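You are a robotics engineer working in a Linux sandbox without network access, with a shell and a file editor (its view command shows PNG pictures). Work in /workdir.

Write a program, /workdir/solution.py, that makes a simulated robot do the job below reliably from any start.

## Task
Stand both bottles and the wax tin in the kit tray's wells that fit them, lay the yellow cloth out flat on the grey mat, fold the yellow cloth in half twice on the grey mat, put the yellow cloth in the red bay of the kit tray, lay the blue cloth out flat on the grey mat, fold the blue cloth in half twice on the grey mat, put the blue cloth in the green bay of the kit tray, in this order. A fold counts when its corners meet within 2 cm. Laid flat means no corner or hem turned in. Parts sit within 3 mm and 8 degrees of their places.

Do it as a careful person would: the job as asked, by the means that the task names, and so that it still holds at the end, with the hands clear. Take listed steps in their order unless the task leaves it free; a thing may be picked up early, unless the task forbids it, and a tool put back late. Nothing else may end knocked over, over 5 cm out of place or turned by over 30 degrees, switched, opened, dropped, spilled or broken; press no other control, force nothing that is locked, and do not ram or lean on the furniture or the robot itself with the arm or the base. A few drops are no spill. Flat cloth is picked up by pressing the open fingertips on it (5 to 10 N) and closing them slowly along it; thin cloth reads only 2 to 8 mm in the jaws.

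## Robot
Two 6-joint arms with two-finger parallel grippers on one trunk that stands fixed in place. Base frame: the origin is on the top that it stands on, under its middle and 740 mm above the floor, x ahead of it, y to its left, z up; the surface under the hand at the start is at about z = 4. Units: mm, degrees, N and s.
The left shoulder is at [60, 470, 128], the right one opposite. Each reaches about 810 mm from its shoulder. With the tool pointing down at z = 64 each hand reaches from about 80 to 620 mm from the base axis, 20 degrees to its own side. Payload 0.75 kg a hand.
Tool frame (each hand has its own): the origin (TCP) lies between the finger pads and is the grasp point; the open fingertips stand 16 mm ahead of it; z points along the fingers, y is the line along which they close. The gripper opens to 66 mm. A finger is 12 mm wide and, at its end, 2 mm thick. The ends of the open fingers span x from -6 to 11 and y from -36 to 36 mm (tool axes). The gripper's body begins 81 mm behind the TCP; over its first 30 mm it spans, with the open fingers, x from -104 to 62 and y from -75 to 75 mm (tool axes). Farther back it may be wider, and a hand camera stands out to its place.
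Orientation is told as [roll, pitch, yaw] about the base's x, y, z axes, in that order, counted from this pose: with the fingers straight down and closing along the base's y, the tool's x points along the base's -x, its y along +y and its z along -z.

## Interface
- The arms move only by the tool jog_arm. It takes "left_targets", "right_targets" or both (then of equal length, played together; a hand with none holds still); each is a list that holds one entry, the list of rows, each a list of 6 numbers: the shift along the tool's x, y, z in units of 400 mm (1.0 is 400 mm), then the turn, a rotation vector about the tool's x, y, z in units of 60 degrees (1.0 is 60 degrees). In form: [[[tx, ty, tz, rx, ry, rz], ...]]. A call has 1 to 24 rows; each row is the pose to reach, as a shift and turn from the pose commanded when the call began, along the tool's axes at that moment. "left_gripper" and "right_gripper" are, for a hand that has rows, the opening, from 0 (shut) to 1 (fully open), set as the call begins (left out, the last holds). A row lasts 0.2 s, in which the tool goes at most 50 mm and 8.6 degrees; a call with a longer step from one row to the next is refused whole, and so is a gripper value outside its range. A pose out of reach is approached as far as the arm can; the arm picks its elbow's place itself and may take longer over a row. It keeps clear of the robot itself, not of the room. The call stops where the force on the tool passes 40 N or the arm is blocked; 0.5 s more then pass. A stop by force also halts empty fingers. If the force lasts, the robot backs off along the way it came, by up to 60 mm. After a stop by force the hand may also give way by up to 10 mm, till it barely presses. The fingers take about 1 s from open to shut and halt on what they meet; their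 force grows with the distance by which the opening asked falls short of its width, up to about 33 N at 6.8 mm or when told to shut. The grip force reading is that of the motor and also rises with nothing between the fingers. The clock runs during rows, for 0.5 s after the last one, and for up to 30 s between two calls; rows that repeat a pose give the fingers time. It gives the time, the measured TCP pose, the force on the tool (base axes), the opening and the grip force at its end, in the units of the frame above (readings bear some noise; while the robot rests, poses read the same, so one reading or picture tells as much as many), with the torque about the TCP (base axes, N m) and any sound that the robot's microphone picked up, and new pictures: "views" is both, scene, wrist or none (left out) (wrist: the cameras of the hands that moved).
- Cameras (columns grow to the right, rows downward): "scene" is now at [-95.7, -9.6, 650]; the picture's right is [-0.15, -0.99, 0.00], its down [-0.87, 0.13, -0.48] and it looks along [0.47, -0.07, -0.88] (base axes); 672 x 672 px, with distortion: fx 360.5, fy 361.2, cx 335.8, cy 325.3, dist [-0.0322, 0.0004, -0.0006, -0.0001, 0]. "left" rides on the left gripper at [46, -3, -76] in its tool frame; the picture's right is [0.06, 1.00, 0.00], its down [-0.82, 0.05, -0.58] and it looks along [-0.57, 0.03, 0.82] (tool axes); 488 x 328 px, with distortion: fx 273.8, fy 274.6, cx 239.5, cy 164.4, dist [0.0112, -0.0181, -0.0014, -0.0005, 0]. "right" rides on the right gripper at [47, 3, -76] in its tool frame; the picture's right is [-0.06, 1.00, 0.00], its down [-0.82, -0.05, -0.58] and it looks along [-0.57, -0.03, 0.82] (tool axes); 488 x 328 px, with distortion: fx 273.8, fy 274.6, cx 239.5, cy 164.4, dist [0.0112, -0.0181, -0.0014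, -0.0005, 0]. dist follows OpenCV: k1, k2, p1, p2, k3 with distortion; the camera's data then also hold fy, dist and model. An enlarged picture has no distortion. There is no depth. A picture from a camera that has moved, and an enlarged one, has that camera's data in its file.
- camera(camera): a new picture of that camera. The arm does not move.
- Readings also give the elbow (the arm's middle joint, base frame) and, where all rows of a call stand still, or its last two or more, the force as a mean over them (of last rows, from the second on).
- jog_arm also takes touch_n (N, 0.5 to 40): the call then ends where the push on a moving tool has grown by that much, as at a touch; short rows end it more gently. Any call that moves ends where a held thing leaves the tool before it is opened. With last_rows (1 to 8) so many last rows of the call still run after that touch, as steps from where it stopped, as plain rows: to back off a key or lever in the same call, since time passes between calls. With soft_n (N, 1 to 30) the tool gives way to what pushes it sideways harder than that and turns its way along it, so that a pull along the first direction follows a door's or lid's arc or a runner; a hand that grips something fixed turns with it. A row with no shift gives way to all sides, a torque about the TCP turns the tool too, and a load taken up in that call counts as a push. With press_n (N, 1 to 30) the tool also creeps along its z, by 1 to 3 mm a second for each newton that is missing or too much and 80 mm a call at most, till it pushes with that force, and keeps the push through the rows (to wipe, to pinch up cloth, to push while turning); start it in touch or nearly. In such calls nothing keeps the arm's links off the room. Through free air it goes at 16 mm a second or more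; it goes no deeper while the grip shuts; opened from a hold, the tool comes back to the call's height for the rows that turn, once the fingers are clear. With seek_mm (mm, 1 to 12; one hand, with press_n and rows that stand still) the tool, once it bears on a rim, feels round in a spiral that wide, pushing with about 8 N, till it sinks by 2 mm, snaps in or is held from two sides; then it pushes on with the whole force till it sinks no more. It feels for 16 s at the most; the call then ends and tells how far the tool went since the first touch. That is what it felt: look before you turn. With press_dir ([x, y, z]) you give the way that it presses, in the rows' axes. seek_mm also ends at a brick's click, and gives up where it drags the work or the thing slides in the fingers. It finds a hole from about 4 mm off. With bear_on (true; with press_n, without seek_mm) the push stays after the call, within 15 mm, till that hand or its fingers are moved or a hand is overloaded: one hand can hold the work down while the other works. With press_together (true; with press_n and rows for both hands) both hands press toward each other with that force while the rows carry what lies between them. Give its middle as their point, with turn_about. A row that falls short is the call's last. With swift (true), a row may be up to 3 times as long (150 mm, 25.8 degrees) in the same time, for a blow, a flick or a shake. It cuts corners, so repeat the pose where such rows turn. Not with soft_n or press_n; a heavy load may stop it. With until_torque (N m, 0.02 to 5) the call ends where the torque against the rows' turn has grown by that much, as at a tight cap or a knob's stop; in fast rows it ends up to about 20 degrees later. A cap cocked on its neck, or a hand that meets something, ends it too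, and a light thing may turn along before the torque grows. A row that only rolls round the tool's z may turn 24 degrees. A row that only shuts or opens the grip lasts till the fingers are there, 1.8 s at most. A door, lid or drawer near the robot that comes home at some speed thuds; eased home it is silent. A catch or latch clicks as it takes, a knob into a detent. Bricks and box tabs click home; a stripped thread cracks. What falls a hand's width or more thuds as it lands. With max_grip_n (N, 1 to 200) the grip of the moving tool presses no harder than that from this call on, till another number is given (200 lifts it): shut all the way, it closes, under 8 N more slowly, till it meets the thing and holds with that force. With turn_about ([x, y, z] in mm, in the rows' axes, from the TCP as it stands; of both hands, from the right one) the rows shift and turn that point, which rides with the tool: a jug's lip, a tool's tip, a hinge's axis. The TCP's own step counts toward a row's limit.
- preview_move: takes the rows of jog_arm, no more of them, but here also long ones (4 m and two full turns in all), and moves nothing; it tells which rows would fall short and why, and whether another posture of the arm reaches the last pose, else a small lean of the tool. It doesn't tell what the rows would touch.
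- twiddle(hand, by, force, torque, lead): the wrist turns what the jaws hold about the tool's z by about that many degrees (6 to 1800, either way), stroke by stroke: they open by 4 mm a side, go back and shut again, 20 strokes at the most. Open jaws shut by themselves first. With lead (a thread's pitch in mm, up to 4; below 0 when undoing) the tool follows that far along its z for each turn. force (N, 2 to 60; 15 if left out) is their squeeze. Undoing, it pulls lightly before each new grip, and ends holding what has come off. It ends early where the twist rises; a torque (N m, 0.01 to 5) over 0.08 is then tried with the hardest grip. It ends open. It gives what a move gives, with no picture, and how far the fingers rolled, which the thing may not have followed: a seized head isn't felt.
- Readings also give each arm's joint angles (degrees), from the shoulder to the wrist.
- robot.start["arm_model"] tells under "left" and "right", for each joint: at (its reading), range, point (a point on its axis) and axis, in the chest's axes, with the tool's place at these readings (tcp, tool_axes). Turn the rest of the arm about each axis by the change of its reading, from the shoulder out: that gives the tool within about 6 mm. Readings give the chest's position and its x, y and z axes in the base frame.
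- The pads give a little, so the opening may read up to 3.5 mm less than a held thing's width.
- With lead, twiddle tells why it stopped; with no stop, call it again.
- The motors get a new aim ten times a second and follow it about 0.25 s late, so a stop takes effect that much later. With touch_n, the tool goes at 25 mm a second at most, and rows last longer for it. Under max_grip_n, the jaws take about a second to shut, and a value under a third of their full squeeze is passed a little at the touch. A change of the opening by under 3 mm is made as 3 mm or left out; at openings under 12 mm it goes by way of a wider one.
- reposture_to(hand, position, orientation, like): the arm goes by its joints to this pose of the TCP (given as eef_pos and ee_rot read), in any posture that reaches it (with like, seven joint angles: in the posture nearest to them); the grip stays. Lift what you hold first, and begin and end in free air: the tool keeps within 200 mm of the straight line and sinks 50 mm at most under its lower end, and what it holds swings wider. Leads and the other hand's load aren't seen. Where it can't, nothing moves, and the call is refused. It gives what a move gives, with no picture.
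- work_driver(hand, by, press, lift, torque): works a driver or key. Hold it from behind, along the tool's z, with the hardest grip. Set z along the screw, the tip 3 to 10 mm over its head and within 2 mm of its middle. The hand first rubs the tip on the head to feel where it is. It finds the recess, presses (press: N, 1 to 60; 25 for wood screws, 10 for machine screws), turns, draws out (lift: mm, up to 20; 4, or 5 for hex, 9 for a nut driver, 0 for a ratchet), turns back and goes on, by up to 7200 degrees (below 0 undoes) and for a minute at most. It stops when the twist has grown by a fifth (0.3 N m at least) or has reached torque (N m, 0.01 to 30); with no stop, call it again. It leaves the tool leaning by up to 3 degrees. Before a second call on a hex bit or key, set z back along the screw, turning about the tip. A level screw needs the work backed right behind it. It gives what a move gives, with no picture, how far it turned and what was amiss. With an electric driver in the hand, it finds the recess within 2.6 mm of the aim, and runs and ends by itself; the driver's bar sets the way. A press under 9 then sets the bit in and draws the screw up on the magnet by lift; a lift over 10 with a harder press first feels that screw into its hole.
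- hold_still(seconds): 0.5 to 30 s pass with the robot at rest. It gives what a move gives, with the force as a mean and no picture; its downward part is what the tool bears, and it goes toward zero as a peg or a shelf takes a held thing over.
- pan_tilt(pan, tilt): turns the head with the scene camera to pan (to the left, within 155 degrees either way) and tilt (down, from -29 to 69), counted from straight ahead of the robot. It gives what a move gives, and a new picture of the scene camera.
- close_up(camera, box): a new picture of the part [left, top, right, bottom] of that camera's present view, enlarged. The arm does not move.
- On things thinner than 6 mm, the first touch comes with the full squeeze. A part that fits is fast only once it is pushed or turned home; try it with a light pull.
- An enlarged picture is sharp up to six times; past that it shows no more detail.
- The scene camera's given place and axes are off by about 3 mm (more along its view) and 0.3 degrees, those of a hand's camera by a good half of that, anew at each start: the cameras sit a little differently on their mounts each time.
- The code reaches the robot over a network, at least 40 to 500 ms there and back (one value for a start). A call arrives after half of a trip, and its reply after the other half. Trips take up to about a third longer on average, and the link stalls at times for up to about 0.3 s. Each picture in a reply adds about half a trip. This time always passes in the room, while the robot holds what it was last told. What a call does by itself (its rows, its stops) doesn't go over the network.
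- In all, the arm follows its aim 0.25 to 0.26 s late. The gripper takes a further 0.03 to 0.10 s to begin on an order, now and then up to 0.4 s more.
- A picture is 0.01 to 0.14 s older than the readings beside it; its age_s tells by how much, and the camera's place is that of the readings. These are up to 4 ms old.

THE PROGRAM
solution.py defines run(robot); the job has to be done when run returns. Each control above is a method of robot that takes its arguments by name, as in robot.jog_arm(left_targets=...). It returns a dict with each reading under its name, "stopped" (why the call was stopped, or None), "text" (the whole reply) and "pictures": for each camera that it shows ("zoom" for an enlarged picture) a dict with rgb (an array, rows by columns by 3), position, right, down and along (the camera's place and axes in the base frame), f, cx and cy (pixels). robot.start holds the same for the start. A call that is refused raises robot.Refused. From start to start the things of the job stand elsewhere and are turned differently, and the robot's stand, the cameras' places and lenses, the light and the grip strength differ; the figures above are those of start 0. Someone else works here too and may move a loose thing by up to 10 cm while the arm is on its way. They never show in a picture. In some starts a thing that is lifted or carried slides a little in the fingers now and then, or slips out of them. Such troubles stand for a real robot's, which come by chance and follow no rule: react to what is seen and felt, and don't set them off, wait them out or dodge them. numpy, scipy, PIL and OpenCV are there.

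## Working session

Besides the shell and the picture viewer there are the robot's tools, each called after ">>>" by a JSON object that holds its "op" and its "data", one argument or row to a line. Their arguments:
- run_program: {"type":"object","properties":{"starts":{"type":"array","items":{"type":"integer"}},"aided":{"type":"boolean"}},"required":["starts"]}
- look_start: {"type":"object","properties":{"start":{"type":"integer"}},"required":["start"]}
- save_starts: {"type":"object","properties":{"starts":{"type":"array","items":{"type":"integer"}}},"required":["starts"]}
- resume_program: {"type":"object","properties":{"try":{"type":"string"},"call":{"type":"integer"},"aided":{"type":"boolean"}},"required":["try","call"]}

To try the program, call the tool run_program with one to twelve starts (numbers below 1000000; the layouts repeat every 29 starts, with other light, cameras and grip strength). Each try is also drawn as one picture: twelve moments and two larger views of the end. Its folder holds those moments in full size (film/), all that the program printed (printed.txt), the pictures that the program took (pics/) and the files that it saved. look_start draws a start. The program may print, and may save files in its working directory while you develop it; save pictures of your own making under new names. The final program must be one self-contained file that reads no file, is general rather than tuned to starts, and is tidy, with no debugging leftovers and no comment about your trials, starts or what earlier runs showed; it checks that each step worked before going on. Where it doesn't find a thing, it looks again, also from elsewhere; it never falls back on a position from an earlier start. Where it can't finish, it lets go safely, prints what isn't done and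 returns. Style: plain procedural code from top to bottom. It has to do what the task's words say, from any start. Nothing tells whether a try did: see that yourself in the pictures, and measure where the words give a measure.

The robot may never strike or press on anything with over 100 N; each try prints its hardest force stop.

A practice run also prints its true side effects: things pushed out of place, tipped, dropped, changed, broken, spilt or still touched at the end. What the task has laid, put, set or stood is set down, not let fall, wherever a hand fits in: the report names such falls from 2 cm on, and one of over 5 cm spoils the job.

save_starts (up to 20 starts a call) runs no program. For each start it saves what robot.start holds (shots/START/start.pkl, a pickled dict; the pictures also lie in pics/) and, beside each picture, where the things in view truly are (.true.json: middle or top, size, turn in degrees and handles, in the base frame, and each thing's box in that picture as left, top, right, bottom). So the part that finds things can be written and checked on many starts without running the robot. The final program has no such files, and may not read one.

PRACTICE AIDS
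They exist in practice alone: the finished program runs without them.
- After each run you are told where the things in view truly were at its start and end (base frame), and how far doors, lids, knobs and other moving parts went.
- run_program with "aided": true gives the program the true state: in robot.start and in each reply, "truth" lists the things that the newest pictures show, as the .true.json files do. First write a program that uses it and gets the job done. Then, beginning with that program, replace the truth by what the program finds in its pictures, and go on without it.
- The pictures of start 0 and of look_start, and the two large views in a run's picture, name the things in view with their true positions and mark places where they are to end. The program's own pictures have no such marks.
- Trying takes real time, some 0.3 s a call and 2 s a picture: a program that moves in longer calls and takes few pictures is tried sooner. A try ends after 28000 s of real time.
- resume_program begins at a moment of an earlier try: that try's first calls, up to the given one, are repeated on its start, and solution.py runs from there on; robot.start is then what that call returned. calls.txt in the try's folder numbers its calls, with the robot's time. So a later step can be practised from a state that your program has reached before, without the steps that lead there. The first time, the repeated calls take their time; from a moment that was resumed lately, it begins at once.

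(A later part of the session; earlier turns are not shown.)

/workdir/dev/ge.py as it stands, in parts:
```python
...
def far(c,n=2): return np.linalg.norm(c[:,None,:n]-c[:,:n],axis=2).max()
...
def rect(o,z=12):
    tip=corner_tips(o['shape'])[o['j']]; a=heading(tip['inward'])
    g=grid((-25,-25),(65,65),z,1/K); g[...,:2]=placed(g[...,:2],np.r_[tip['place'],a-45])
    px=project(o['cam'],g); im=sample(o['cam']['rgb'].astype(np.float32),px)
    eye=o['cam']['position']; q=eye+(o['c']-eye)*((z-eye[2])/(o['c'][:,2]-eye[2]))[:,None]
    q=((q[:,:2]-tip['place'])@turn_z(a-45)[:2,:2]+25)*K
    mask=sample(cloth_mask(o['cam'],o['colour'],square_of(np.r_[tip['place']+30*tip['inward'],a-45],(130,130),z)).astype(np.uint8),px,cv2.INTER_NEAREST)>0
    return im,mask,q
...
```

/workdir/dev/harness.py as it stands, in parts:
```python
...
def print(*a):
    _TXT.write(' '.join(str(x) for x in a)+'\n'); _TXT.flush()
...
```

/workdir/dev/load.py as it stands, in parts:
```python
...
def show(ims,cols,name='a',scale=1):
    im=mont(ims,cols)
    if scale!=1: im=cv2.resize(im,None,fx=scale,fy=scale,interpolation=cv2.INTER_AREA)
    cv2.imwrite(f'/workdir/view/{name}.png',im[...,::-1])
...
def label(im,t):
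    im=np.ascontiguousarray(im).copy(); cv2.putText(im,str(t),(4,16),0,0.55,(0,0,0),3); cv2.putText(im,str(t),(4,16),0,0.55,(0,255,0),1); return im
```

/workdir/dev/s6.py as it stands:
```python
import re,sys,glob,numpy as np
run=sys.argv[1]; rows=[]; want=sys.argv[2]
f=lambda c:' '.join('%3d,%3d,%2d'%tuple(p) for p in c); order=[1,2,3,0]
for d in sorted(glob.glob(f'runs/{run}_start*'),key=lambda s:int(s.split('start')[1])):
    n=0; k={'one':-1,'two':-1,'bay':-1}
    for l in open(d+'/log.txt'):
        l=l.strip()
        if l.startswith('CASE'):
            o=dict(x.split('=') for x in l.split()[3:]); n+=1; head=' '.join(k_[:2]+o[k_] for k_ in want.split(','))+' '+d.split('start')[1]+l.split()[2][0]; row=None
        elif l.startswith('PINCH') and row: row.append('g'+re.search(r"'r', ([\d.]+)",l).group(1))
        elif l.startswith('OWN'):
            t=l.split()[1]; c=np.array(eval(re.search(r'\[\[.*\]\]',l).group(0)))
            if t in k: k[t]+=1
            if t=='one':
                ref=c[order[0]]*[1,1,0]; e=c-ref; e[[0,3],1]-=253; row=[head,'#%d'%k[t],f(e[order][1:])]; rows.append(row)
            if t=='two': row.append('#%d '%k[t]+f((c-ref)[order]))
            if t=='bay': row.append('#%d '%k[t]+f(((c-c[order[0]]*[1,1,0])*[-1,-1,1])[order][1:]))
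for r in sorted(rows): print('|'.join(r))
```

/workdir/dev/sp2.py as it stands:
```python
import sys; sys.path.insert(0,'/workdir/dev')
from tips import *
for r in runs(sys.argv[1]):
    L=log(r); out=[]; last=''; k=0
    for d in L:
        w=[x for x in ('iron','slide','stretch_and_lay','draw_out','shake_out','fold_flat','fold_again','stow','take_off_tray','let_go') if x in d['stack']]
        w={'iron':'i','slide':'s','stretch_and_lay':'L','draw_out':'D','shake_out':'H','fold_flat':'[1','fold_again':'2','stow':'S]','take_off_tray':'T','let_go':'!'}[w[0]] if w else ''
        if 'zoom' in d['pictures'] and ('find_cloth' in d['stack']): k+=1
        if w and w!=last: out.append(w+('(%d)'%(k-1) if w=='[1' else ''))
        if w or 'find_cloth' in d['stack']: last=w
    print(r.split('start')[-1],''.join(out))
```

>>> {"op": "run_program", "data": {
  "starts": [70,71,72,73,74,75,76,77,78,79,80,81],
  "aided": true
}}

```text
start 70: the program ran to its end; ended at 1372 s after 771 calls; force stops 0; side effects: none; picture: runs/034_start70/film.png
truly, at the start (base frame, mm): white polish bottle middle [405.0, -539.0, 55.0], turned -21.0 degrees; lemon oil bottle middle [279.0, -538.0, 43.0], turned 147.0 degrees; wax tin middle [188.0, -621.0, 17.0], turned 179.0 degrees; yellow cloth middle [280.0, 316.0, 14.0], its own corners [[263.0, 318.0, 1.0], [214.0, 227.0, 1.0], [335.0, 208.0, 1.0], [362.0, 419.0, 6.0]], 42% lying open; grey mat top [395.0, -10.0, 4.0], turned -90.0 degrees; red bay of the kit tray top [316.0, -297.0, 5.0], turned -90.0 degrees; blue cloth middle [510.0, 235.0, 15.0], its own corners [[419.0, 253.0, 1.0], [499.0, 224.0, 1.0], [618.0, 220.0, 1.0], [534.0, 346.0, 1.0]], 33% lying open; green bay of the kit tray top [493.0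, -297.0, 5.0], turned -90.0 degrees; kit tray middle [405.0, -330.0, 12.0], turned -90.0 degrees
truly, at the end (base frame, mm): white polish bottle middle [516.0, -421.0, 60.0], turned -3.0 degrees; lemon oil bottle middle [405.0, -421.0, 48.0], turned 173.0 degrees; wax tin middle [296.0, -420.0, 22.0], turned -120.0 degrees; yellow cloth middle [326.0, -298.0, 11.0], its own corners [[291.0, -254.0, 6.0], [273.0, -243.0, 6.0], [267.0, -241.0, 14.0], [271.0, -235.0, 29.0]], 24% lying open; grey mat top [395.0, -10.0, 4.0], turned -90.0 degrees; red bay of the kit tray top [316.0, -297.0, 5.0], turned -90.0 degrees; blue cloth middle [382.0, -16.0, 6.0], its own corners [[498.0, -132.0, 12.0], [494.0, 87.0, 19.0], [264.0, 110.0, 14.0], [262.0, -129.0, 5.0]], 95% lying open; green bay of the kit tray top [493.0, -297.0, 5.0], turned -90.0 degrees; kit tray middle [405.0, -330.0, 12.0], turned -90.0 degrees

start 71: the program ran to its end; ended at 1502 s after 911 calls; force stops 0; side effects: none; picture: runs/034_start71/film.png
truly, at the start (base frame, mm): white polish bottle middle [220.0, -589.0, 55.0], turned -39.0 degrees; lemon oil bottle middle [290.0, -532.0, 43.0], turned -8.0 degrees; wax tin middle [329.0, -600.0, 17.0], turned 152.0 degrees; yellow cloth middle [273.0, 299.0, 15.0], its own corners [[258.0, 315.0, 1.0], [217.0, 215.0, 1.0], [292.0, 184.0, 11.0], [368.0, 399.0, 5.0]], 44% lying open; grey mat top [395.0, -10.0, 4.0], turned -90.0 degrees; red bay of the kit tray top [316.0, -297.0, 5.0], turned -90.0 degrees; blue cloth middle [520.0, 306.0, 16.0], its own corners [[442.0, 343.0, 2.0], [501.0, 289.0, 1.0], [606.0, 250.0, 1.0], [504.0, 292.0, 40.0]], 23% lying open; green bay of the kit tray top [493.0, -297.0, 5.0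], turned -90.0 degrees; kit tray middle [405.0, -330.0, 12.0], turned -90.0 degrees
truly, at the end (base frame, mm): white polish bottle middle [516.0, -420.0, 60.0], turned 3.0 degrees; lemon oil bottle middle [405.0, -420.0, 48.0], turned 16.0 degrees; wax tin middle [295.0, -420.0, 22.0], turned -171.0 degrees; yellow cloth middle [335.0, -281.0, 13.0], its own corners [[266.0, -259.0, 6.0], [265.0, -253.0, 14.0], [261.0, -237.0, 9.0], [261.0, -252.0, 6.0]], 25% lying open; grey mat top [395.0, -10.0, 4.0], turned -90.0 degrees; red bay of the kit tray top [316.0, -298.0, 5.0], turned -90.0 degrees; blue cloth middle [506.0, -291.0, 10.0], its own corners [[443.0, -240.0, 22.0], [455.0, -258.0, 14.0], [443.0, -244.0, 20.0], [444.0, -247.0, 9.0]], 25% lying open; green bay of the kit tray top [493.0, -297.0, 5.0], turned -90.0 degrees; kit tray middle [405.0, -331.0, 12.0], turned -90.0 degrees

start 72: the program ran to its end; ended at 1373 s after 815 calls; force stops 0; side effects: none; picture: runs/034_start72/film.png
truly, at the start (base frame, mm): white polish bottle middle [304.0, -510.0, 55.0], turned -163.0 degrees; lemon oil bottle middle [645.0, -479.0, 43.0], turned -46.0 degrees; wax tin middle [391.0, -517.0, 17.0], turned 105.0 degrees; yellow cloth middle [293.0, 279.0, 17.0], its own corners [[267.0, 314.0, 3.0], [214.0, 245.0, 11.0], [300.0, 170.0, 29.0], [387.0, 344.0, 6.0]], 34% lying open; grey mat top [395.0, -10.0, 4.0], turned -90.0 degrees; red bay of the kit tray top [316.0, -297.0, 5.0], turned -90.0 degrees; blue cloth middle [546.0, 258.0, 14.0], its own corners [[462.0, 303.0, 1.0], [519.0, 263.0, 1.0], [629.0, 185.0, 2.0], [550.0, 251.0, 18.0]], 30% lying open; green bay of the kit tray top [493.0, -297.0, 5.0], turned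 -90.0 degrees
truly, at the end (base frame, mm): white polish bottle middle [516.0, -421.0, 60.0], turned -149.0 degrees; lemon oil bottle middle [405.0, -421.0, 48.0], turned -36.0 degrees; wax tin middle [296.0, -420.0, 22.0], turned 125.0 degrees; yellow cloth middle [332.0, -288.0, 13.0], its own corners [[266.0, -248.0, 12.0], [270.0, -245.0, 27.0], [270.0, -243.0, 26.0], [270.0, -247.0, 12.0]], 24% lying open; grey mat top [395.0, -10.0, 4.0], turned -90.0 degrees; red bay of the kit tray top [316.0, -297.0, 5.0], turned -90.0 degrees; blue cloth middle [375.0, -16.0, 6.0], its own corners [[513.0, -130.0, 5.0], [480.0, 114.0, 5.0], [244.0, 89.0, 22.0], [266.0, -147.0, 9.0]], 98% lying open; green bay of the kit tray top [493.0, -297.0, 5.0], turned -90.0 degrees; kit tray middle [405.0, -330.0, 12.0], turned -90.0 degrees

start 73: the program ran to its end; ended at 1397 s after 694 calls; force stops 0; side effects: none; picture: runs/034_start73/film.png
truly, at the start (base frame, mm): white polish bottle middle [236.0, -507.0, 55.0], turned -173.0 degrees; lemon oil bottle middle [401.0, -556.0, 43.0], turned -155.0 degrees; wax tin middle [533.0, -612.0, 17.0], turned 37.0 degrees; yellow cloth middle [288.0, 262.0, 16.0], its own corners [[279.0, 277.0, 1.0], [233.0, 183.0, 2.0], [297.0, 148.0, 6.0], [399.0, 329.0, 6.0]], 38% lying open; grey mat top [395.0, -10.0, 4.0], turned -90.0 degrees; red bay of the kit tray top [316.0, -297.0, 5.0], turned -90.0 degrees; blue cloth middle [534.0, 257.0, 16.0], its own corners [[443.0, 283.0, 9.0], [519.0, 241.0, 1.0], [612.0, 205.0, 1.0], [583.0, 367.0, 1.0]], 32% lying open; green bay of the kit tray top [493.0, -297.0, 5.0], turned -90.0 degrees; kit tray middle [405.0, -330.0, 12.0], turned -90.0 degrees
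truly, at the end (base frame, mm): white polish bottle middle [516.0, -419.0, 60.0], turned -150.0 degrees; lemon oil bottle middle [406.0, -420.0, 48.0], turned -132.0 degrees; wax tin middle [294.0, -420.0, 22.0], turned 65.0 degrees; yellow cloth middle [326.0, -297.0, 10.0], its own corners [[266.0, -242.0, 26.0], [285.0, -245.0, 6.0], [281.0, -249.0, 8.0], [279.0, -228.0, 6.0]], 27% lying open; grey mat top [395.0, -10.0, 4.0], turned -90.0 degrees; red bay of the kit tray top [316.0, -297.0, 5.0], turned -90.0 degrees; blue cloth middle [314.0, 101.0, 10.0], its own corners [[303.0, -64.0, 8.0], [208.0, 125.0, 8.0], [352.0, 192.0, 17.0], [318.0, 75.0, 9.0]], 45% lying open; green bay of the kit tray top [493.0, -297.0, 5.0], turned -90.0 degrees; kit tray middle [405.0, -330.0, 12.0], turned -90.0 degrees

start 74: the program ran to its end; ended at 1362 s after 833 calls; force stops 1, the hardest at 40 N; side effects: none; picture: runs/034_start74/film.png
truly, at the start (base frame, mm): white polish bottle middle [330.0, -574.0, 55.0], turned -25.0 degrees; lemon oil bottle middle [612.0, -540.0, 43.0], turned 111.0 degrees; wax tin middle [439.0, -522.0, 17.0], turned 77.0 degrees; yellow cloth middle [260.0, 235.0, 15.0], its own corners [[265.0, 234.0, 1.0], [210.0, 145.0, 19.0], [293.0, 134.0, 5.0], [335.0, 342.0, 4.0]], 41% lying open; grey mat top [395.0, -10.0, 4.0], turned -90.0 degrees; red bay of the kit tray top [316.0, -297.0, 5.0], turned -90.0 degrees; blue cloth middle [528.0, 283.0, 15.0], its own corners [[436.0, 294.0, 1.0], [515.0, 271.0, 1.0], [635.0, 257.0, 2.0], [547.0, 393.0, 1.0]], 33% lying open; green bay of the kit tray top [493.0, -297.0, 5.0], turned -90.0 degrees
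truly, at the end (base frame, mm): white polish bottle middle [516.0, -419.0, 60.0], turned 2.0 degrees; lemon oil bottle middle [405.0, -416.0, 48.0], turned 125.0 degrees; wax tin middle [296.0, -415.0, 22.0], turned 95.0 degrees; yellow cloth middle [334.0, -288.0, 10.0], its own corners [[281.0, -232.0, 29.0], [274.0, -242.0, 11.0], [272.0, -232.0, 11.0], [278.0, -238.0, 6.0]], 24% lying open; grey mat top [395.0, -10.0, 4.0], turned -90.0 degrees; red bay of the kit tray top [319.0, -292.0, 5.0], turned -91.0 degrees; blue cloth middle [515.0, -294.0, 12.0], its own corners [[458.0, -236.0, 9.0], [456.0, -255.0, 28.0], [458.0, -247.0, 33.0], [458.0, -247.0, 6.0]], 25% lying open; green bay of the kit tray top [496.0, -295.0, 5.0], turned -91.0 degrees; kit tray middle [407.0, -327.0, 12.0], turned -91.0 degrees

start 75: the program ran to its end; ended at 1371 s after 855 calls; force stops 0; side effects: none; picture: runs/034_start75/film.png
truly, at the start (base frame, mm): white polish bottle middle [212.0, -498.0, 55.0], turned 177.0 degrees; lemon oil bottle middle [401.0, -567.0, 43.0], turned 147.0 degrees; wax tin middle [512.0, -589.0, 17.0], turned -54.0 degrees; yellow cloth middle [265.0, 265.0, 17.0], its own corners [[260.0, 268.0, 6.0], [202.0, 200.0, 8.0], [380.0, 186.0, 1.0], [310.0, 384.0, 3.0]], 44% lying open; grey mat top [395.0, -10.0, 4.0], turned -90.0 degrees; red bay of the kit tray top [316.0, -297.0, 5.0], turned -90.0 degrees; blue cloth middle [560.0, 259.0, 14.0], its own corners [[470.0, 262.0, 1.0], [539.0, 251.0, 1.0], [660.0, 228.0, 1.0], [599.0, 368.0, 1.0]], 31% lying open; green bay of the kit tray top [493.0, -297.0, 5.0], turned -90.0 degrees; kit tray middle [405.0, -330.0, 12.0], turned -90.0 degrees
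truly, at the end (base frame, mm): white polish bottle middle [516.0, -419.0, 60.0], turned -166.0 degrees; lemon oil bottle middle [405.0, -419.0, 48.0], turned 171.0 degrees; wax tin middle [294.0, -420.0, 22.0], turned -27.0 degrees; yellow cloth middle [330.0, -293.0, 11.0], its own corners [[269.0, -248.0, 21.0], [285.0, -247.0, 17.0], [269.0, -240.0, 30.0], [272.0, -235.0, 25.0]], 26% lying open; grey mat top [395.0, -10.0, 4.0], turned -90.0 degrees; red bay of the kit tray top [317.0, -297.0, 5.0], turned -90.0 degrees; blue cloth middle [507.0, -296.0, 11.0], its own corners [[458.0, -254.0, 6.0], [451.0, -245.0, 6.0], [456.0, -234.0, 6.0], [457.0, -244.0, 36.0]], 25% lying open; green bay of the kit tray top [494.0, -297.0, 5.0], turned -90.0 degrees; kit tray middle [405.0, -330.0, 12.0], turned -90.0 degrees

start 76: the program ran to its end; ended at 1398 s after 853 calls; force stops 0; side effects: none; picture: runs/034_start76/film.png
truly, at the start (base frame, mm): white polish bottle middle [183.0, -629.0, 55.0], turned -166.0 degrees; lemon oil bottle middle [346.0, -612.0, 43.0], turned -6.0 degrees; wax tin middle [273.0, -608.0, 17.0], turned -137.0 degrees; yellow cloth middle [240.0, 190.0, 17.0], its own corners [[232.0, 207.0, 1.0], [185.0, 121.0, 1.0], [230.0, 79.0, 5.0], [340.0, 218.0, 2.0]], 37% lying open; grey mat top [345.0, -60.0, 4.0], turned -90.0 degrees; red bay of the kit tray top [266.0, -347.0, 5.0], turned -90.0 degrees; blue cloth middle [519.0, 258.0, 16.0], its own corners [[426.0, 276.0, 1.0], [498.0, 256.0, 1.0], [610.0, 209.0, 1.0], [585.0, 344.0, 1.0]], 28% lying open; green bay of the kit tray top [443.0, -347.0, 5.0], turned -90.0 degrees; kit tray middle [355.0, -380.0, 12.0], turned -90.0 degrees
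truly, at the end (base frame, mm): white polish bottle middle [466.0, -469.0, 60.0], turned -115.0 degrees; lemon oil bottle middle [354.0, -469.0, 48.0], turned 23.0 degrees; wax tin middle [245.0, -469.0, 22.0], turned -105.0 degrees; yellow cloth middle [284.0, -332.0, 13.0], its own corners [[223.0, -306.0, 22.0], [218.0, -308.0, 40.0], [212.0, -308.0, 19.0], [215.0, -306.0, 15.0]], 24% lying open; grey mat top [345.0, -60.0, 4.0], turned -90.0 degrees; red bay of the kit tray top [266.0, -347.0, 5.0], turned -90.0 degrees; blue cloth middle [353.0, -44.0, 6.0], its own corners [[223.0, -162.0, 10.0], [237.0, 88.0, 5.0], [478.0, 74.0, 8.0], [473.0, -175.0, 11.0]], 97% lying open; green bay of the kit tray top [443.0, -347.0, 5.0], turned -90.0 degrees; kit tray middle [355.0, -380.0, 12.0], turned -90.0 degrees

start 77: the program ran to its end; ended at 1401 s after 809 calls; force stops 0; side effects: none; picture: runs/034_start77/film.png
truly, at the start (base frame, mm): white polish bottle middle [460.0, -548.0, 55.0], turned -28.0 degrees; lemon oil bottle middle [241.0, -519.0, 43.0], turned 64.0 degrees; wax tin middle [304.0, -610.0, 17.0], turned 73.0 degrees; yellow cloth middle [264.0, 232.0, 16.0], its own corners [[250.0, 256.0, 1.0], [188.0, 167.0, 1.0], [256.0, 114.0, 5.0], [360.0, 283.0, 1.0]], 42% lying open; grey mat top [395.0, -10.0, 4.0], turned -90.0 degrees; red bay of the kit tray top [316.0, -297.0, 5.0], turned -90.0 degrees; blue cloth middle [533.0, 283.0, 15.0], its own corners [[443.0, 285.0, 2.0], [517.0, 274.0, 1.0], [645.0, 262.0, 1.0], [550.0, 276.0, 40.0]], 26% lying open; green bay of the kit tray top [493.0, -297.0, 5.0], turned -90.0 degrees; kit tray middle [405.0, -330.0, 12.0], turned -90.0 degrees
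truly, at the end (base frame, mm): white polish bottle middle [515.0, -419.0, 60.0], turned -11.0 degrees; lemon oil bottle middle [406.0, -420.0, 48.0], turned 88.0 degrees; wax tin middle [295.0, -419.0, 22.0], turned 114.0 degrees; yellow cloth middle [328.0, -292.0, 11.0], its own corners [[270.0, -237.0, 29.0], [280.0, -235.0, 20.0], [268.0, -238.0, 10.0], [270.0, -252.0, 6.0]], 25% lying open; grey mat top [395.0, -10.0, 4.0], turned -90.0 degrees; red bay of the kit tray top [317.0, -296.0, 5.0], turned -90.0 degrees; blue cloth middle [421.0, -5.0, 8.0], its own corners [[404.0, 75.0, 13.0], [450.0, -92.0, 5.0], [280.0, -72.0, 13.0], [389.0, 122.0, 12.0]], 67% lying open; green bay of the kit tray top [494.0, -296.0, 5.0], turned -90.0 degrees; kit tray middle [405.0, -330.0, 12.0], turned -90.0 degrees

start 78: the program ran to its end; ended at 1378 s after 837 calls; force stops 0; side effects: none; picture: runs/034_start78/film.png
truly, at the start (base frame, mm): white polish bottle middle [473.0, -546.0, 55.0], turned 60.0 degrees; lemon oil bottle middle [273.0, -523.0, 43.0], turned 104.0 degrees; wax tin middle [291.0, -631.0, 17.0], turned 109.0 degrees; yellow cloth middle [295.0, 266.0, 13.0], its own corners [[274.0, 288.0, 1.0], [206.0, 199.0, 2.0], [308.0, 142.0, 8.0], [383.0, 300.0, 1.0]], 46% lying open; grey mat top [395.0, -10.0, 4.0], turned -90.0 degrees; red bay of the kit tray top [316.0, -297.0, 5.0], turned -90.0 degrees; blue cloth middle [549.0, 322.0, 14.0], its own corners [[464.0, 313.0, 1.0], [540.0, 304.0, 1.0], [669.0, 346.0, 2.0], [570.0, 426.0, 2.0]], 30% lying open; green bay of the kit tray top [493.0, -297.0, 5.0], turned -90.0 degrees; kit tray middle [405.0, -330.0, 12.0], turned -90.0 degrees
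truly, at the end (base frame, mm): white polish bottle middle [515.0, -419.0, 60.0], turned 77.0 degrees; lemon oil bottle middle [405.0, -419.0, 48.0], turned 126.0 degrees; wax tin middle [295.0, -419.0, 22.0], turned 157.0 degrees; yellow cloth middle [382.0, -25.0, 6.0], its own corners [[262.0, 98.0, 14.0], [260.0, -144.0, 13.0], [495.0, -138.0, 20.0], [492.0, 89.0, 13.0]], 95% lying open; grey mat top [395.0, -10.0, 4.0], turned -90.0 degrees; red bay of the kit tray top [317.0, -296.0, 5.0], turned -90.0 degrees; blue cloth middle [549.0, 322.0, 14.0], its own corners [[464.0, 313.0, 1.0], [540.0, 304.0, 1.0], [669.0, 346.0, 2.0], [570.0, 426.0, 2.0]], 30% lying open; green bay of the kit tray top [494.0, -296.0, 5.0], turned -90.0 degrees; kit tray middle [405.0, -330.0, 12.0], turned -90.0 degrees

start 79: the program ran to its end; ended at 1390 s after 730 calls; force stops 0; side effects: none; picture: runs/034_start79/film.png
truly, at the start (base frame, mm): white polish bottle middle [574.0, -512.0, 55.0], turned -140.0 degrees; lemon oil bottle middle [305.0, -588.0, 43.0], turned -49.0 degrees; wax tin middle [431.0, -608.0, 17.0], turned 58.0 degrees; yellow cloth middle [257.0, 263.0, 15.0], its own corners [[253.0, 271.0, 1.0], [189.0, 185.0, 1.0], [251.0, 157.0, 1.0], [358.0, 331.0, 7.0]], 40% lying open; grey mat top [395.0, -10.0, 4.0], turned -90.0 degrees; red bay of the kit tray top [317.0, -297.0, 5.0], turned -90.0 degrees; blue cloth middle [517.0, 254.0, 15.0], its own corners [[429.0, 282.0, 2.0], [497.0, 243.0, 1.0], [598.0, 211.0, 1.0], [573.0, 358.0, 1.0]], 30% lying open; green bay of the kit tray top [494.0, -297.0, 5.0], turned -90.0 degrees
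truly, at the end (base frame, mm): white polish bottle middle [509.0, -417.0, 60.0], turned -127.0 degrees; lemon oil bottle middle [399.0, -420.0, 48.0], turned -14.0 degrees; wax tin middle [289.0, -422.0, 22.0], turned 92.0 degrees; yellow cloth middle [337.0, -291.0, 13.0], its own corners [[282.0, -228.0, 25.0], [279.0, -236.0, 24.0], [293.0, -224.0, 10.0], [292.0, -245.0, 9.0]], 24% lying open; grey mat top [395.0, -10.0, 4.0], turned -90.0 degrees; red bay of the kit tray top [307.0, -299.0, 5.0], turned -89.0 degrees; blue cloth middle [320.0, -63.0, 8.0], its own corners [[386.0, 52.0, 7.0], [385.0, 47.0, 10.0], [367.0, -125.0, 5.0], [359.0, -123.0, 12.0]], 43% lying open; green bay of the kit tray top [484.0, -295.0, 5.0], turned -89.0 degrees; kit tray middle [396.0, -331.0, 12.0], turned -89.0 degrees

start 80: the program ran to its end; ended at 1465 s after 967 calls; force stops 0; side effects: none; picture: runs/034_start80/film.png
truly, at the start (base frame, mm): white polish bottle middle [226.0, -610.0, 55.0], turned 67.0 degrees; lemon oil bottle middle [460.0, -612.0, 43.0], turned 111.0 degrees; wax tin middle [330.0, -631.0, 17.0], turned 150.0 degrees; yellow cloth middle [206.0, 195.0, 17.0], its own corners [[212.0, 196.0, 1.0], [148.0, 108.0, 1.0], [247.0, 93.0, 8.0], [287.0, 298.0, 5.0]], 38% lying open; grey mat top [345.0, -60.0, 4.0], turned -90.0 degrees; red bay of the kit tray top [267.0, -347.0, 5.0], turned -90.0 degrees; blue cloth middle [495.0, 240.0, 15.0], its own corners [[413.0, 293.0, 1.0], [477.0, 244.0, 1.0], [605.0, 187.0, 1.0], [565.0, 323.0, 1.0]], 32% lying open; green bay of the kit tray top [444.0, -347.0, 5.0], turned -90.0 degrees; kit tray middle [355.0, -380.0, 12.0], turned -90.0 degrees
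truly, at the end (base frame, mm): white polish bottle middle [465.0, -469.0, 60.0], turned 107.0 degrees; lemon oil bottle middle [356.0, -470.0, 48.0], turned 131.0 degrees; wax tin middle [245.0, -469.0, 22.0], turned -178.0 degrees; yellow cloth middle [269.0, -353.0, 12.0], its own corners [[224.0, -310.0, 38.0], [232.0, -290.0, 13.0], [232.0, -305.0, 18.0], [230.0, -297.0, 27.0]], 25% lying open; grey mat top [345.0, -60.0, 4.0], turned -90.0 degrees; red bay of the kit tray top [266.0, -347.0, 5.0], turned -90.0 degrees; blue cloth middle [459.0, -343.0, 10.0], its own corners [[392.0, -296.0, 17.0], [405.0, -295.0, 6.0], [406.0, -280.0, 22.0], [399.0, -301.0, 8.0]], 27% lying open; green bay of the kit tray top [443.0, -346.0, 5.0], turned -90.0 degrees; kit tray middle [355.0, -380.0, 12.0], turned -90.0 degrees

start 81: the program ran to its end; ended at 1407 s after 790 calls; force stops 0; side effects: none; picture: runs/034_start81/film.png
truly, at the start (base frame, mm): white polish bottle middle [337.0, -605.0, 55.0], turned 33.0 degrees; lemon oil bottle middle [207.0, -578.0, 43.0], turned 178.0 degrees; wax tin middle [423.0, -527.0, 17.0], turned 137.0 degrees; yellow cloth middle [249.0, 249.0, 15.0], its own corners [[236.0, 269.0, 1.0], [178.0, 184.0, 1.0], [225.0, 163.0, 27.0], [367.0, 307.0, 6.0]], 39% lying open; grey mat top [395.0, -10.0, 4.0], turned -90.0 degrees; red bay of the kit tray top [316.0, -297.0, 5.0], turned -90.0 degrees; blue cloth middle [580.0, 253.0, 16.0], its own corners [[500.0, 300.0, 1.0], [561.0, 261.0, 1.0], [674.0, 196.0, 1.0], [575.0, 258.0, 45.0]], 24% lying open; green bay of the kit tray top [493.0, -297.0, 5.0], turned -90.0 degrees; kit tray middle [405.0, -330.0, 12.0], turned -90.0 degrees
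truly, at the end (base frame, mm): white polish bottle middle [516.0, -420.0, 60.0], turned 64.0 degrees; lemon oil bottle middle [406.0, -420.0, 48.0], turned -138.0 degrees; wax tin middle [295.0, -419.0, 22.0], turned 159.0 degrees; yellow cloth middle [330.0, -295.0, 10.0], its own corners [[269.0, -251.0, 28.0], [275.0, -230.0, 19.0], [271.0, -239.0, 6.0], [264.0, -261.0, 25.0]], 28% lying open; grey mat top [395.0, -10.0, 4.0], turned -90.0 degrees; red bay of the kit tray top [316.0, -297.0, 5.0], turned -90.0 degrees; blue cloth middle [385.0, 3.0, 6.0], its own corners [[521.0, 116.0, 5.0], [274.0, 136.0, 15.0], [250.0, -111.0, 11.0], [496.0, -126.0, 8.0]], 97% lying open; green bay of the kit tray top [493.0, -297.0, 5.0], turned -90.0 degrees; kit tray middle [405.0, -330.0, 12.0], turned -90.0 degrees
```

```bash
cd /workdir; python3 dev/s5.py 034; python3 dev/s6.py 034 short; python3 dev/sp2.py 034
```

```text
70 items t=172 
   y sh15 n4 t=336 one1,7 g3.9 two17/21 g8.7 bay28/36 
   b sh20 STOP !stopped_in_row_5_(ri !time
71 items t=173 
   y sh20 n4 t=305 one1,10 g1.8 !the_layers_were_not_ one20,10 g2.1 two21/21 g9.6 bay23/23 
   b sh15 n9 t=842 one13,1 g2.1 two8/15 g6.3 bay49/49REJ 
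   b sh20 n9 t=1354 one5,6 g4.8 two18/21 g3.0 bay22/23 
   b sh15 !time
72 items t=157 
   y sh15 n5 t=346 one3,12 g2.3 two14/18 g3.0 bay6/16REJ 
   b sh20 n5 t=684 one20,3 g2.7 two43/49 
   b sh15 n6 t=975 one5,6 g2.3 two26/28 g7.6 bay24/33 
   b sh20 !time
73 items t=190 
   y sh15 n5 t=387 one5,4 g2.0 two24/24 g8.8 bay21/28 
   b sh20 n10 t=1028 one3,10 g2.2 two24/28 g9.8 bay43/43REJ 
   b sh15 !time
74 items t=160 
   y sh20 !the_cloth_was_not_ca n10 t=491 one1,5 g2.1 two13/16 g8.2 bay12/24REJ 
   b sh15 STOP n6 t=825 one14,6 g2.3 two7/11 g2.9 bay14/14REJ 
   b sh20 n7 t=1215 one20,8 g2.7 two20/23 g3.1 bay19/27REJ 
   b sh15 !time
75 items t=152 
   y sh20 n5 t=328 one5,6 g2.3 two22/23 g3.0 bay18/22REJ 
   b sh15 n4 t=599 one8,5 g2.3 two11/11 g9.9 bay11/17 
   b sh20 n7 t=942 STOP !stopped_in_row_4_(ri 
   b sh15 n7 t=1228 one5,4 g2.3 two22/24 g8.0 bay20/32 
   b sh20 !time
76 items t=153 
   y sh20 n6 t=344 one2,5 g2.8 two11/18 g3.0 bay11/24REJ 
   b sh15 n5 t=676 one6,7 g3.2 two14/21 g6.2 bay10/22REJ 
   b sh20 !time
77 items t=167 
   y sh20 n5 t=352 one1,8 g1.9 two16/20 g2.9 bay45/47REJ 
   y sh15 n7 t=817 one11,8 g2.2 two16/23 g3.2 bay20/27 
   b sh20 n5 t=1155 one6,17 g1.9 two23/25 g7.7 bay15/19REJ 
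   b sh15 !time
78 items t=146 
   y sh20 n7 t=462 one7,7REJ 
   y sh15 !time
79 items t=180 
   y sh20 n6 t=424 one3,1 g1.8 !the_layers_were_not_ one1,1REJ 
   y sh15 n5 t=695 one16,14 g2.5 two13/17 g9.7 bay20/25 
   b sh20 n6 t=1124 one5,3 g2.0 two19/20 g3.9 bay24/27REJ 
   b sh15 !time
80 items t=148 
   y sh15 n5 t=340 one13,3 g2.7 two14/23 g3.4 bay22/33REJ 
   b sh20 !out_of_reach n20 t=1327 one16,7 g2.4 two18/18 g3.1 bay22/26 
   b sh15 !time
81 items t=157 
   y sh20 n4 t=285 one11,3 g7.5 two30/30 g2.9 bay33/33 
   b sh15 !time
sh15 70y|#0|  0,  7, 8  -5,  4, 6  -5,  5, 5|g3.9|#0   0,  0, 5  -5, -4, 5 -14,-10,11 -14, -7,19|g8.7|#0  18,-11, 6  24,-13,14  20,-19,29
sh15 71b|#2|  1,  1, 6  -6, -8,16   3,  2, 5|g2.1|#1   2,  2, 5   3,  1, 5   4,  9, 6   1,  3,19|g6.3|#1  32, 10, 6  43, 24, 6  37, 11,30
sh15 72b|#2| -6,  0,19   4, -3, 5   2, -8, 5|g2.3|#2  -1, -1, 5  -2,  4, 9  -1,  4,27 -19, 18,15|g7.6|#1   2,  7, 7   3, -1,12  -4, 22,30
sh15 72y|#0| -8, 10,12  -4,  2, 5  -2, -1, 5|g2.3|#0   0,  0, 6  -8,  9, 6  -4, 10,21 -12,  8,16|g3.0|#0  -4, -1,12  -4, -5,26  -4, -3,27
sh15 73y|#0|  0,  4, 6  -3,  4,11   1,  1, 5|g2.0|#0  -1,  4, 5   0,  5, 5  -5,-18, 7   0,  1,21|g8.8|#0   4,  4, 8   6,-17, 6  20, -3,26
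sh15 74b|#1|  6,  1, 6   3,-10, 6  12,  1, 5|g2.3|#1   0,  0, 5   4, -3, 6   0, -1,13  -2, -7,13|g2.9|#1   2, -7, 6   3, -8,15   7,-12,10
sh15 75b|#1|  2,  5, 6  -1,  5,18  -4, -3,12|g2.3|#1   1,  0, 5   1,  5, 6  -3, -5, 8  -7,  1, 9|g9.9|#1   7, -4, 6   8, -8,19   3, -9,19
sh15 75b|#2| -2, -4,11 -13, -4,26 -14, -9,13|g2.3|#2   2,  2, 5  -5, -9, 5  -6,-19, 2 -13, -7,22|g8.0|#2   7, -9, 6   2,-20, 6   1,-10,36
sh15 76b|#1| -5,  6,19  -1, -3,16  -2,  3, 5|g3.2|#1  -1,  2, 5  -5,  4,15  -6,  8,14  -8, 14,21|g6.2|#1   2,  1,12  -2,  0,15  -1, 10,26
sh15 77y|#1|  8,  1,17   7,-10, 8  11,  1, 5|g2.2|#1   2, -2, 7   1,-11,13 -13, -7,18 -11, -7,25|g3.2|#1   2,-14,10 -10,-17,20   0,-15,29
sh15 79y|#2|  2,-14,11  -5,-20, 5 -12, -5,13|g2.5|#0   0, -7, 7  -1,-19, 8   1, -9,20  -6,-18,19|g9.7|#0  -1,-20,10  12, -8,24  10,-17,25
sh15 80y|#0|  0, -3, 9  -5,-12,15   1,  0, 5|g2.7|#0   0, -1, 5  -3, -7, 9  -4,  7,10  -9,  6,25|g3.4|#0   0, 15,18   2,  7,27   8, 20,38
sh20 71b|#3| -6, -3,24  -3,-12,18   1, -8, 9|g4.8|#2   2, -4, 5  -7,-15,13 -16,  0, 7  -9, -6,23|g3.0|#2   1, -3,20 -11, 11,14   1, -7,22
sh20 71y|#0| -4, 10,17  -2,  3,14  -1,  4, 5|g1.8
sh20 71y|#1| -4, 10,17 -14,-19,10  -8,  1, 6|g2.1|#0   0,  0, 5  -1,  7,12 -16, -5, 8   3,  4,12|g9.6|#0   1, -6,14   5,-22, 9   5, -7, 6
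sh20 72b|#1| -3,  2, 9   1, -7,13 -18,  1, 5|g2.7|#1   0,  0, 5  -3, -1,11  -8, 15,10 -21, 37,30
sh20 73b|#1|  8, -7, 8   4, -7, 7   7, -8, 5|g2.2|#1  -3,  1, 8   7, -8, 5   3,  4,21   5, 16,19|g9.8|#1   9, -4,19   5, 20,25  16, 38,21
sh20 74b|#2| -3, -8,10   2,-15, 5 -15, -4, 8|g2.7|#2   1, -3, 7  -1,-11, 8  -6,  5,19 -18, -1,19|g3.1|#2   0,-11, 9   2,  8,28   0,  0,33
sh20 74y|#0|  5,  1,13   6, -1,10   7, -1, 9|g2.1|#0   1, -1, 8  -1, -8,10   0,  5,17  -8,  3,19|g8.2|#0   6, -6,11   4,  4,11  -3, -6,29
sh20 75y|#0| -1, -6, 5  -1, -6, 5  -4, -1, 5|g2.3|#0   0,  0, 5  -1, -5, 5  -7,-10,12 -21, -7,11|g3.0|#0  16,  1,21  13,-12,25  16, -7,30
sh20 76y|#0|  2,  5, 6   1,  2,14  -1,  2, 5|g2.8|#0   0,  0, 5   2,  1, 5   0,  4,14  -7,  7,20|g3.0|#0   8,  0,16  11,  2,19   4,  1,40
sh20 77b|#2| -4, 17,23   2,  8, 5   1,  2, 5|g1.9|#2   0,  1, 5  -1, 16,21   7, 21,19  -8, 23,12|g7.7|#2  -1,  7,19   6,  9,21   6, 14,23
sh20 77y|#0| -1,  8,16  -1,  4,10  -2,  4, 5|g1.9|#0   0,  3, 5   0, 10,13 -13,  0,20 -10, 14,18|g2.9|#0  35, 29, 8  31, 13,12  26, 36,20
sh20 78y|#0| -7, -1,20  -3, -3, 6   4,  0, 5
sh20 79b|#3| -1,  3, 8  -3, -2,15   2, -1, 8|g2.0|#1   0, -1, 5 -10, -9, 6 -17,  6,10 -12, 10,12|g3.9|#1   8,-12,14   4,  4,21   2, 11,27
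sh20 79y|#0| -1, -1, 6  -3, -2,15  -2,  1, 5|g1.8
sh20 79y|#1| -1,  1, 6 -16,  0,13 -15,  0, 5
sh20 80b|#1| -7, -1,23  -7,-15,16  -5,  1,13|g2.4|#1   0,  0, 9  -5, -5,16   0, 12,16   2,  7,20|g3.1|#1  -1,-15,22   6,  6, 8  13,  1,17
sh20 81y|#0|  1,  3, 6   3,  2, 9  -7, -4,14|g7.5|#0   0,  2, 5  -1,  3, 6   6, 19,15  -2, 32, 9|g2.9|#0  -4, -9,19   2, 12,28   7, 22,25
70 DLi[1(3)2S]DL!LHLLLiiiLiiiLiiL!
71 DLi[1(3)2!2S]DLLiiLii[1(12)2S]!TLLLHLLi[1(23)2S]!
72 DLLi[1(4)2S]DLLi[1(9)2!HLsii[1(15)2S]!TDLii!
73 LLii[1(4)2S]DLLLiiLii[1(14)2S]!TLLH!
74 LL!DLsssLi[1(9)2S]DLsii[1(15)2S]!TLLiii[1(23)2S]!
75 DLLi[1(4)2S]DLi[1(8)2S]!TLisii[1(16)!LiiLii[1(23)2S]!
76 DLLii[1(5)2S]DLLi[1(10)2S]!TDLLLHLLiiiLi!
77 DLii[1(4)2S]!TLLiii[1(12)2S]DLLi[1(17)2S]!TL!
78 LLLiLi[1(6)!HLLLLLiiLLLLLLLLLiiL!
79 LLiii[1(5)2!HLLi[1(10)2S]DLLii[1(16)2S]!TL!
80 LLii[1(4)2S]DL!DHLiiLiiLiiLiiiLi[1(24)2S]!
81 Lii[1(3)2S]DDLLLLLLLLLLLLiiLiLi!
```

```bash
cd /workdir; python3 dev/gs.py 032 033 034; cat > dev/g3.py <<'E'
import sys; sys.path.insert(0,'/workdir/dev')
from ge import *
sel=[o for o in D if o['kind']==sys.argv[1] and o['tag']==sys.argv[2] and o['Z'] and o['id'].startswith(sys.argv[3]) and far(o['c'])<50]; ims=[]
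sel.sort(key=lambda o:far(o['c']))
for o in sel[int(sys.argv[4]):int(sys.argv[5])]:
    im,mask,q=rect(o); a=np.clip((im*200/np.median(im.max(2)[mask])-40)*1.25,0,255).astype(np.uint8).copy()
    for k,p in enumerate(q): cv2.circle(a,tuple(p[::-1].astype(int)),3,[(0,200,0),(0,255,255),(255,0,255),(255,0,0)][k],-1)
    ims.append(label(a,f"{o['id']} {far(o['c']):.0f}/{far(o['c'],3):.0f} img{far(q)/3:.0f}"))
print(len(sel)); show(ims,5,scale=1.05)
E
python3 dev/g3.py scene bay 34 0 25
```

```text
Counter({('two', 'scene', True, 2): 66, ('bay', 'scene', True, 0): 54, ('two', 'wrist', True, 2): 45, ('two', 'scene', False, 1): 10, ('bay', 'scene', False, 1): 7, ('bay', 'wrist', True, 0): 5, ('bay', 'scene', False, 0): 1})
24
```

View /workdir/view/a.png

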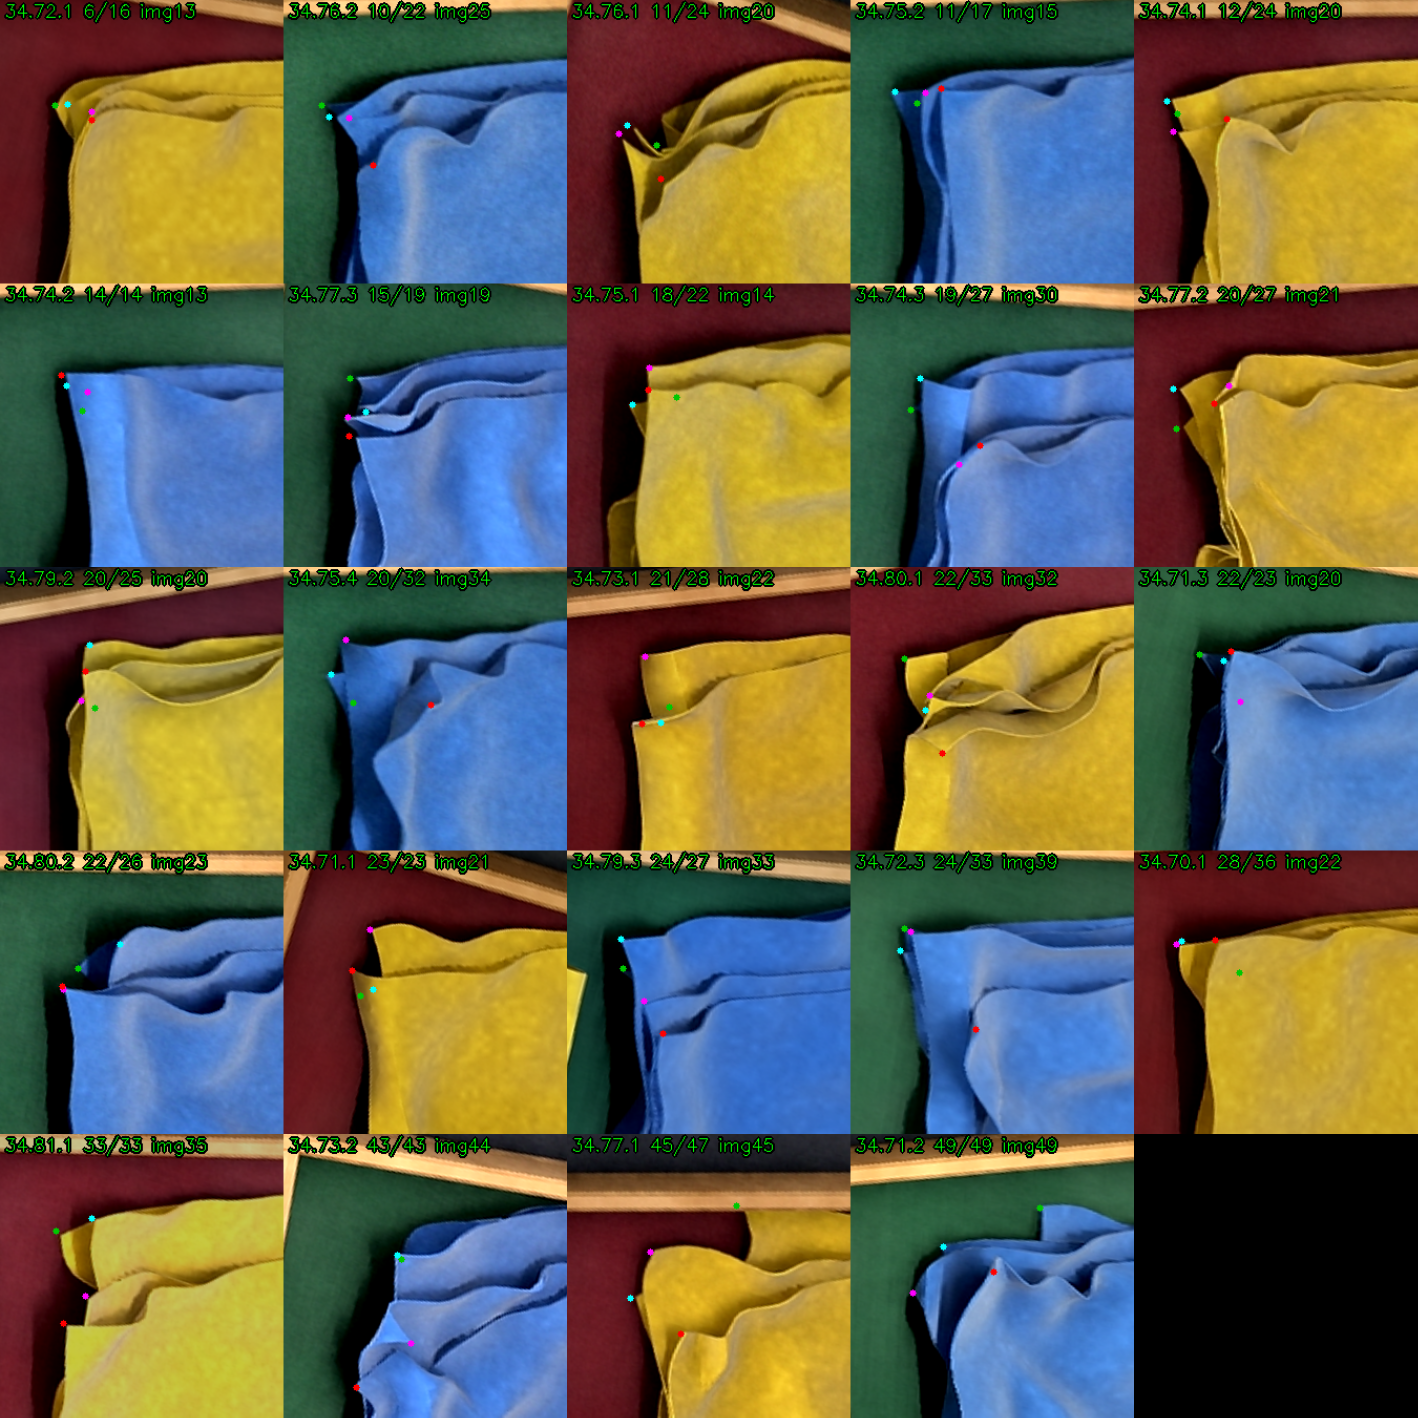

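```bash
cd /workdir; grep -h -B12 "OWN tamped" runs/033_start*/log.txt | grep "OWN\|TAMP" | cut -c1-150; python3 dev/g3.py scene bay 33 0 20; cp view/a.png view/b.png; python3 dev/g3.py wrist two 34 0 25
```

```text
   OWN tamped [[209, -290, 10], [226, -290, 6], [226, -282, 7], [226, -293, 6]] t=1195 [19, 19]
   OWN tamped [[243, -207, 19], [271, -233, 6], [250, -209, 13], [241, -210, 19]] t=1580 [38, 40]
   OWN tamped [[256, -238, 18], [261, -244, 8], [263, -240, 8], [260, -251, 7]] t=859 [14, 17]
   TAMP 0
   OWN tamped [[212, -245, 15], [223, -240, 6], [222, -237, 6], [222, -254, 6]] t=500 [17, 17]
   OWN tamped [[268, -233, 21], [271, -237, 6], [277, -228, 8], [266, -228, 13]] t=1589 [11, 17]
20
25
```

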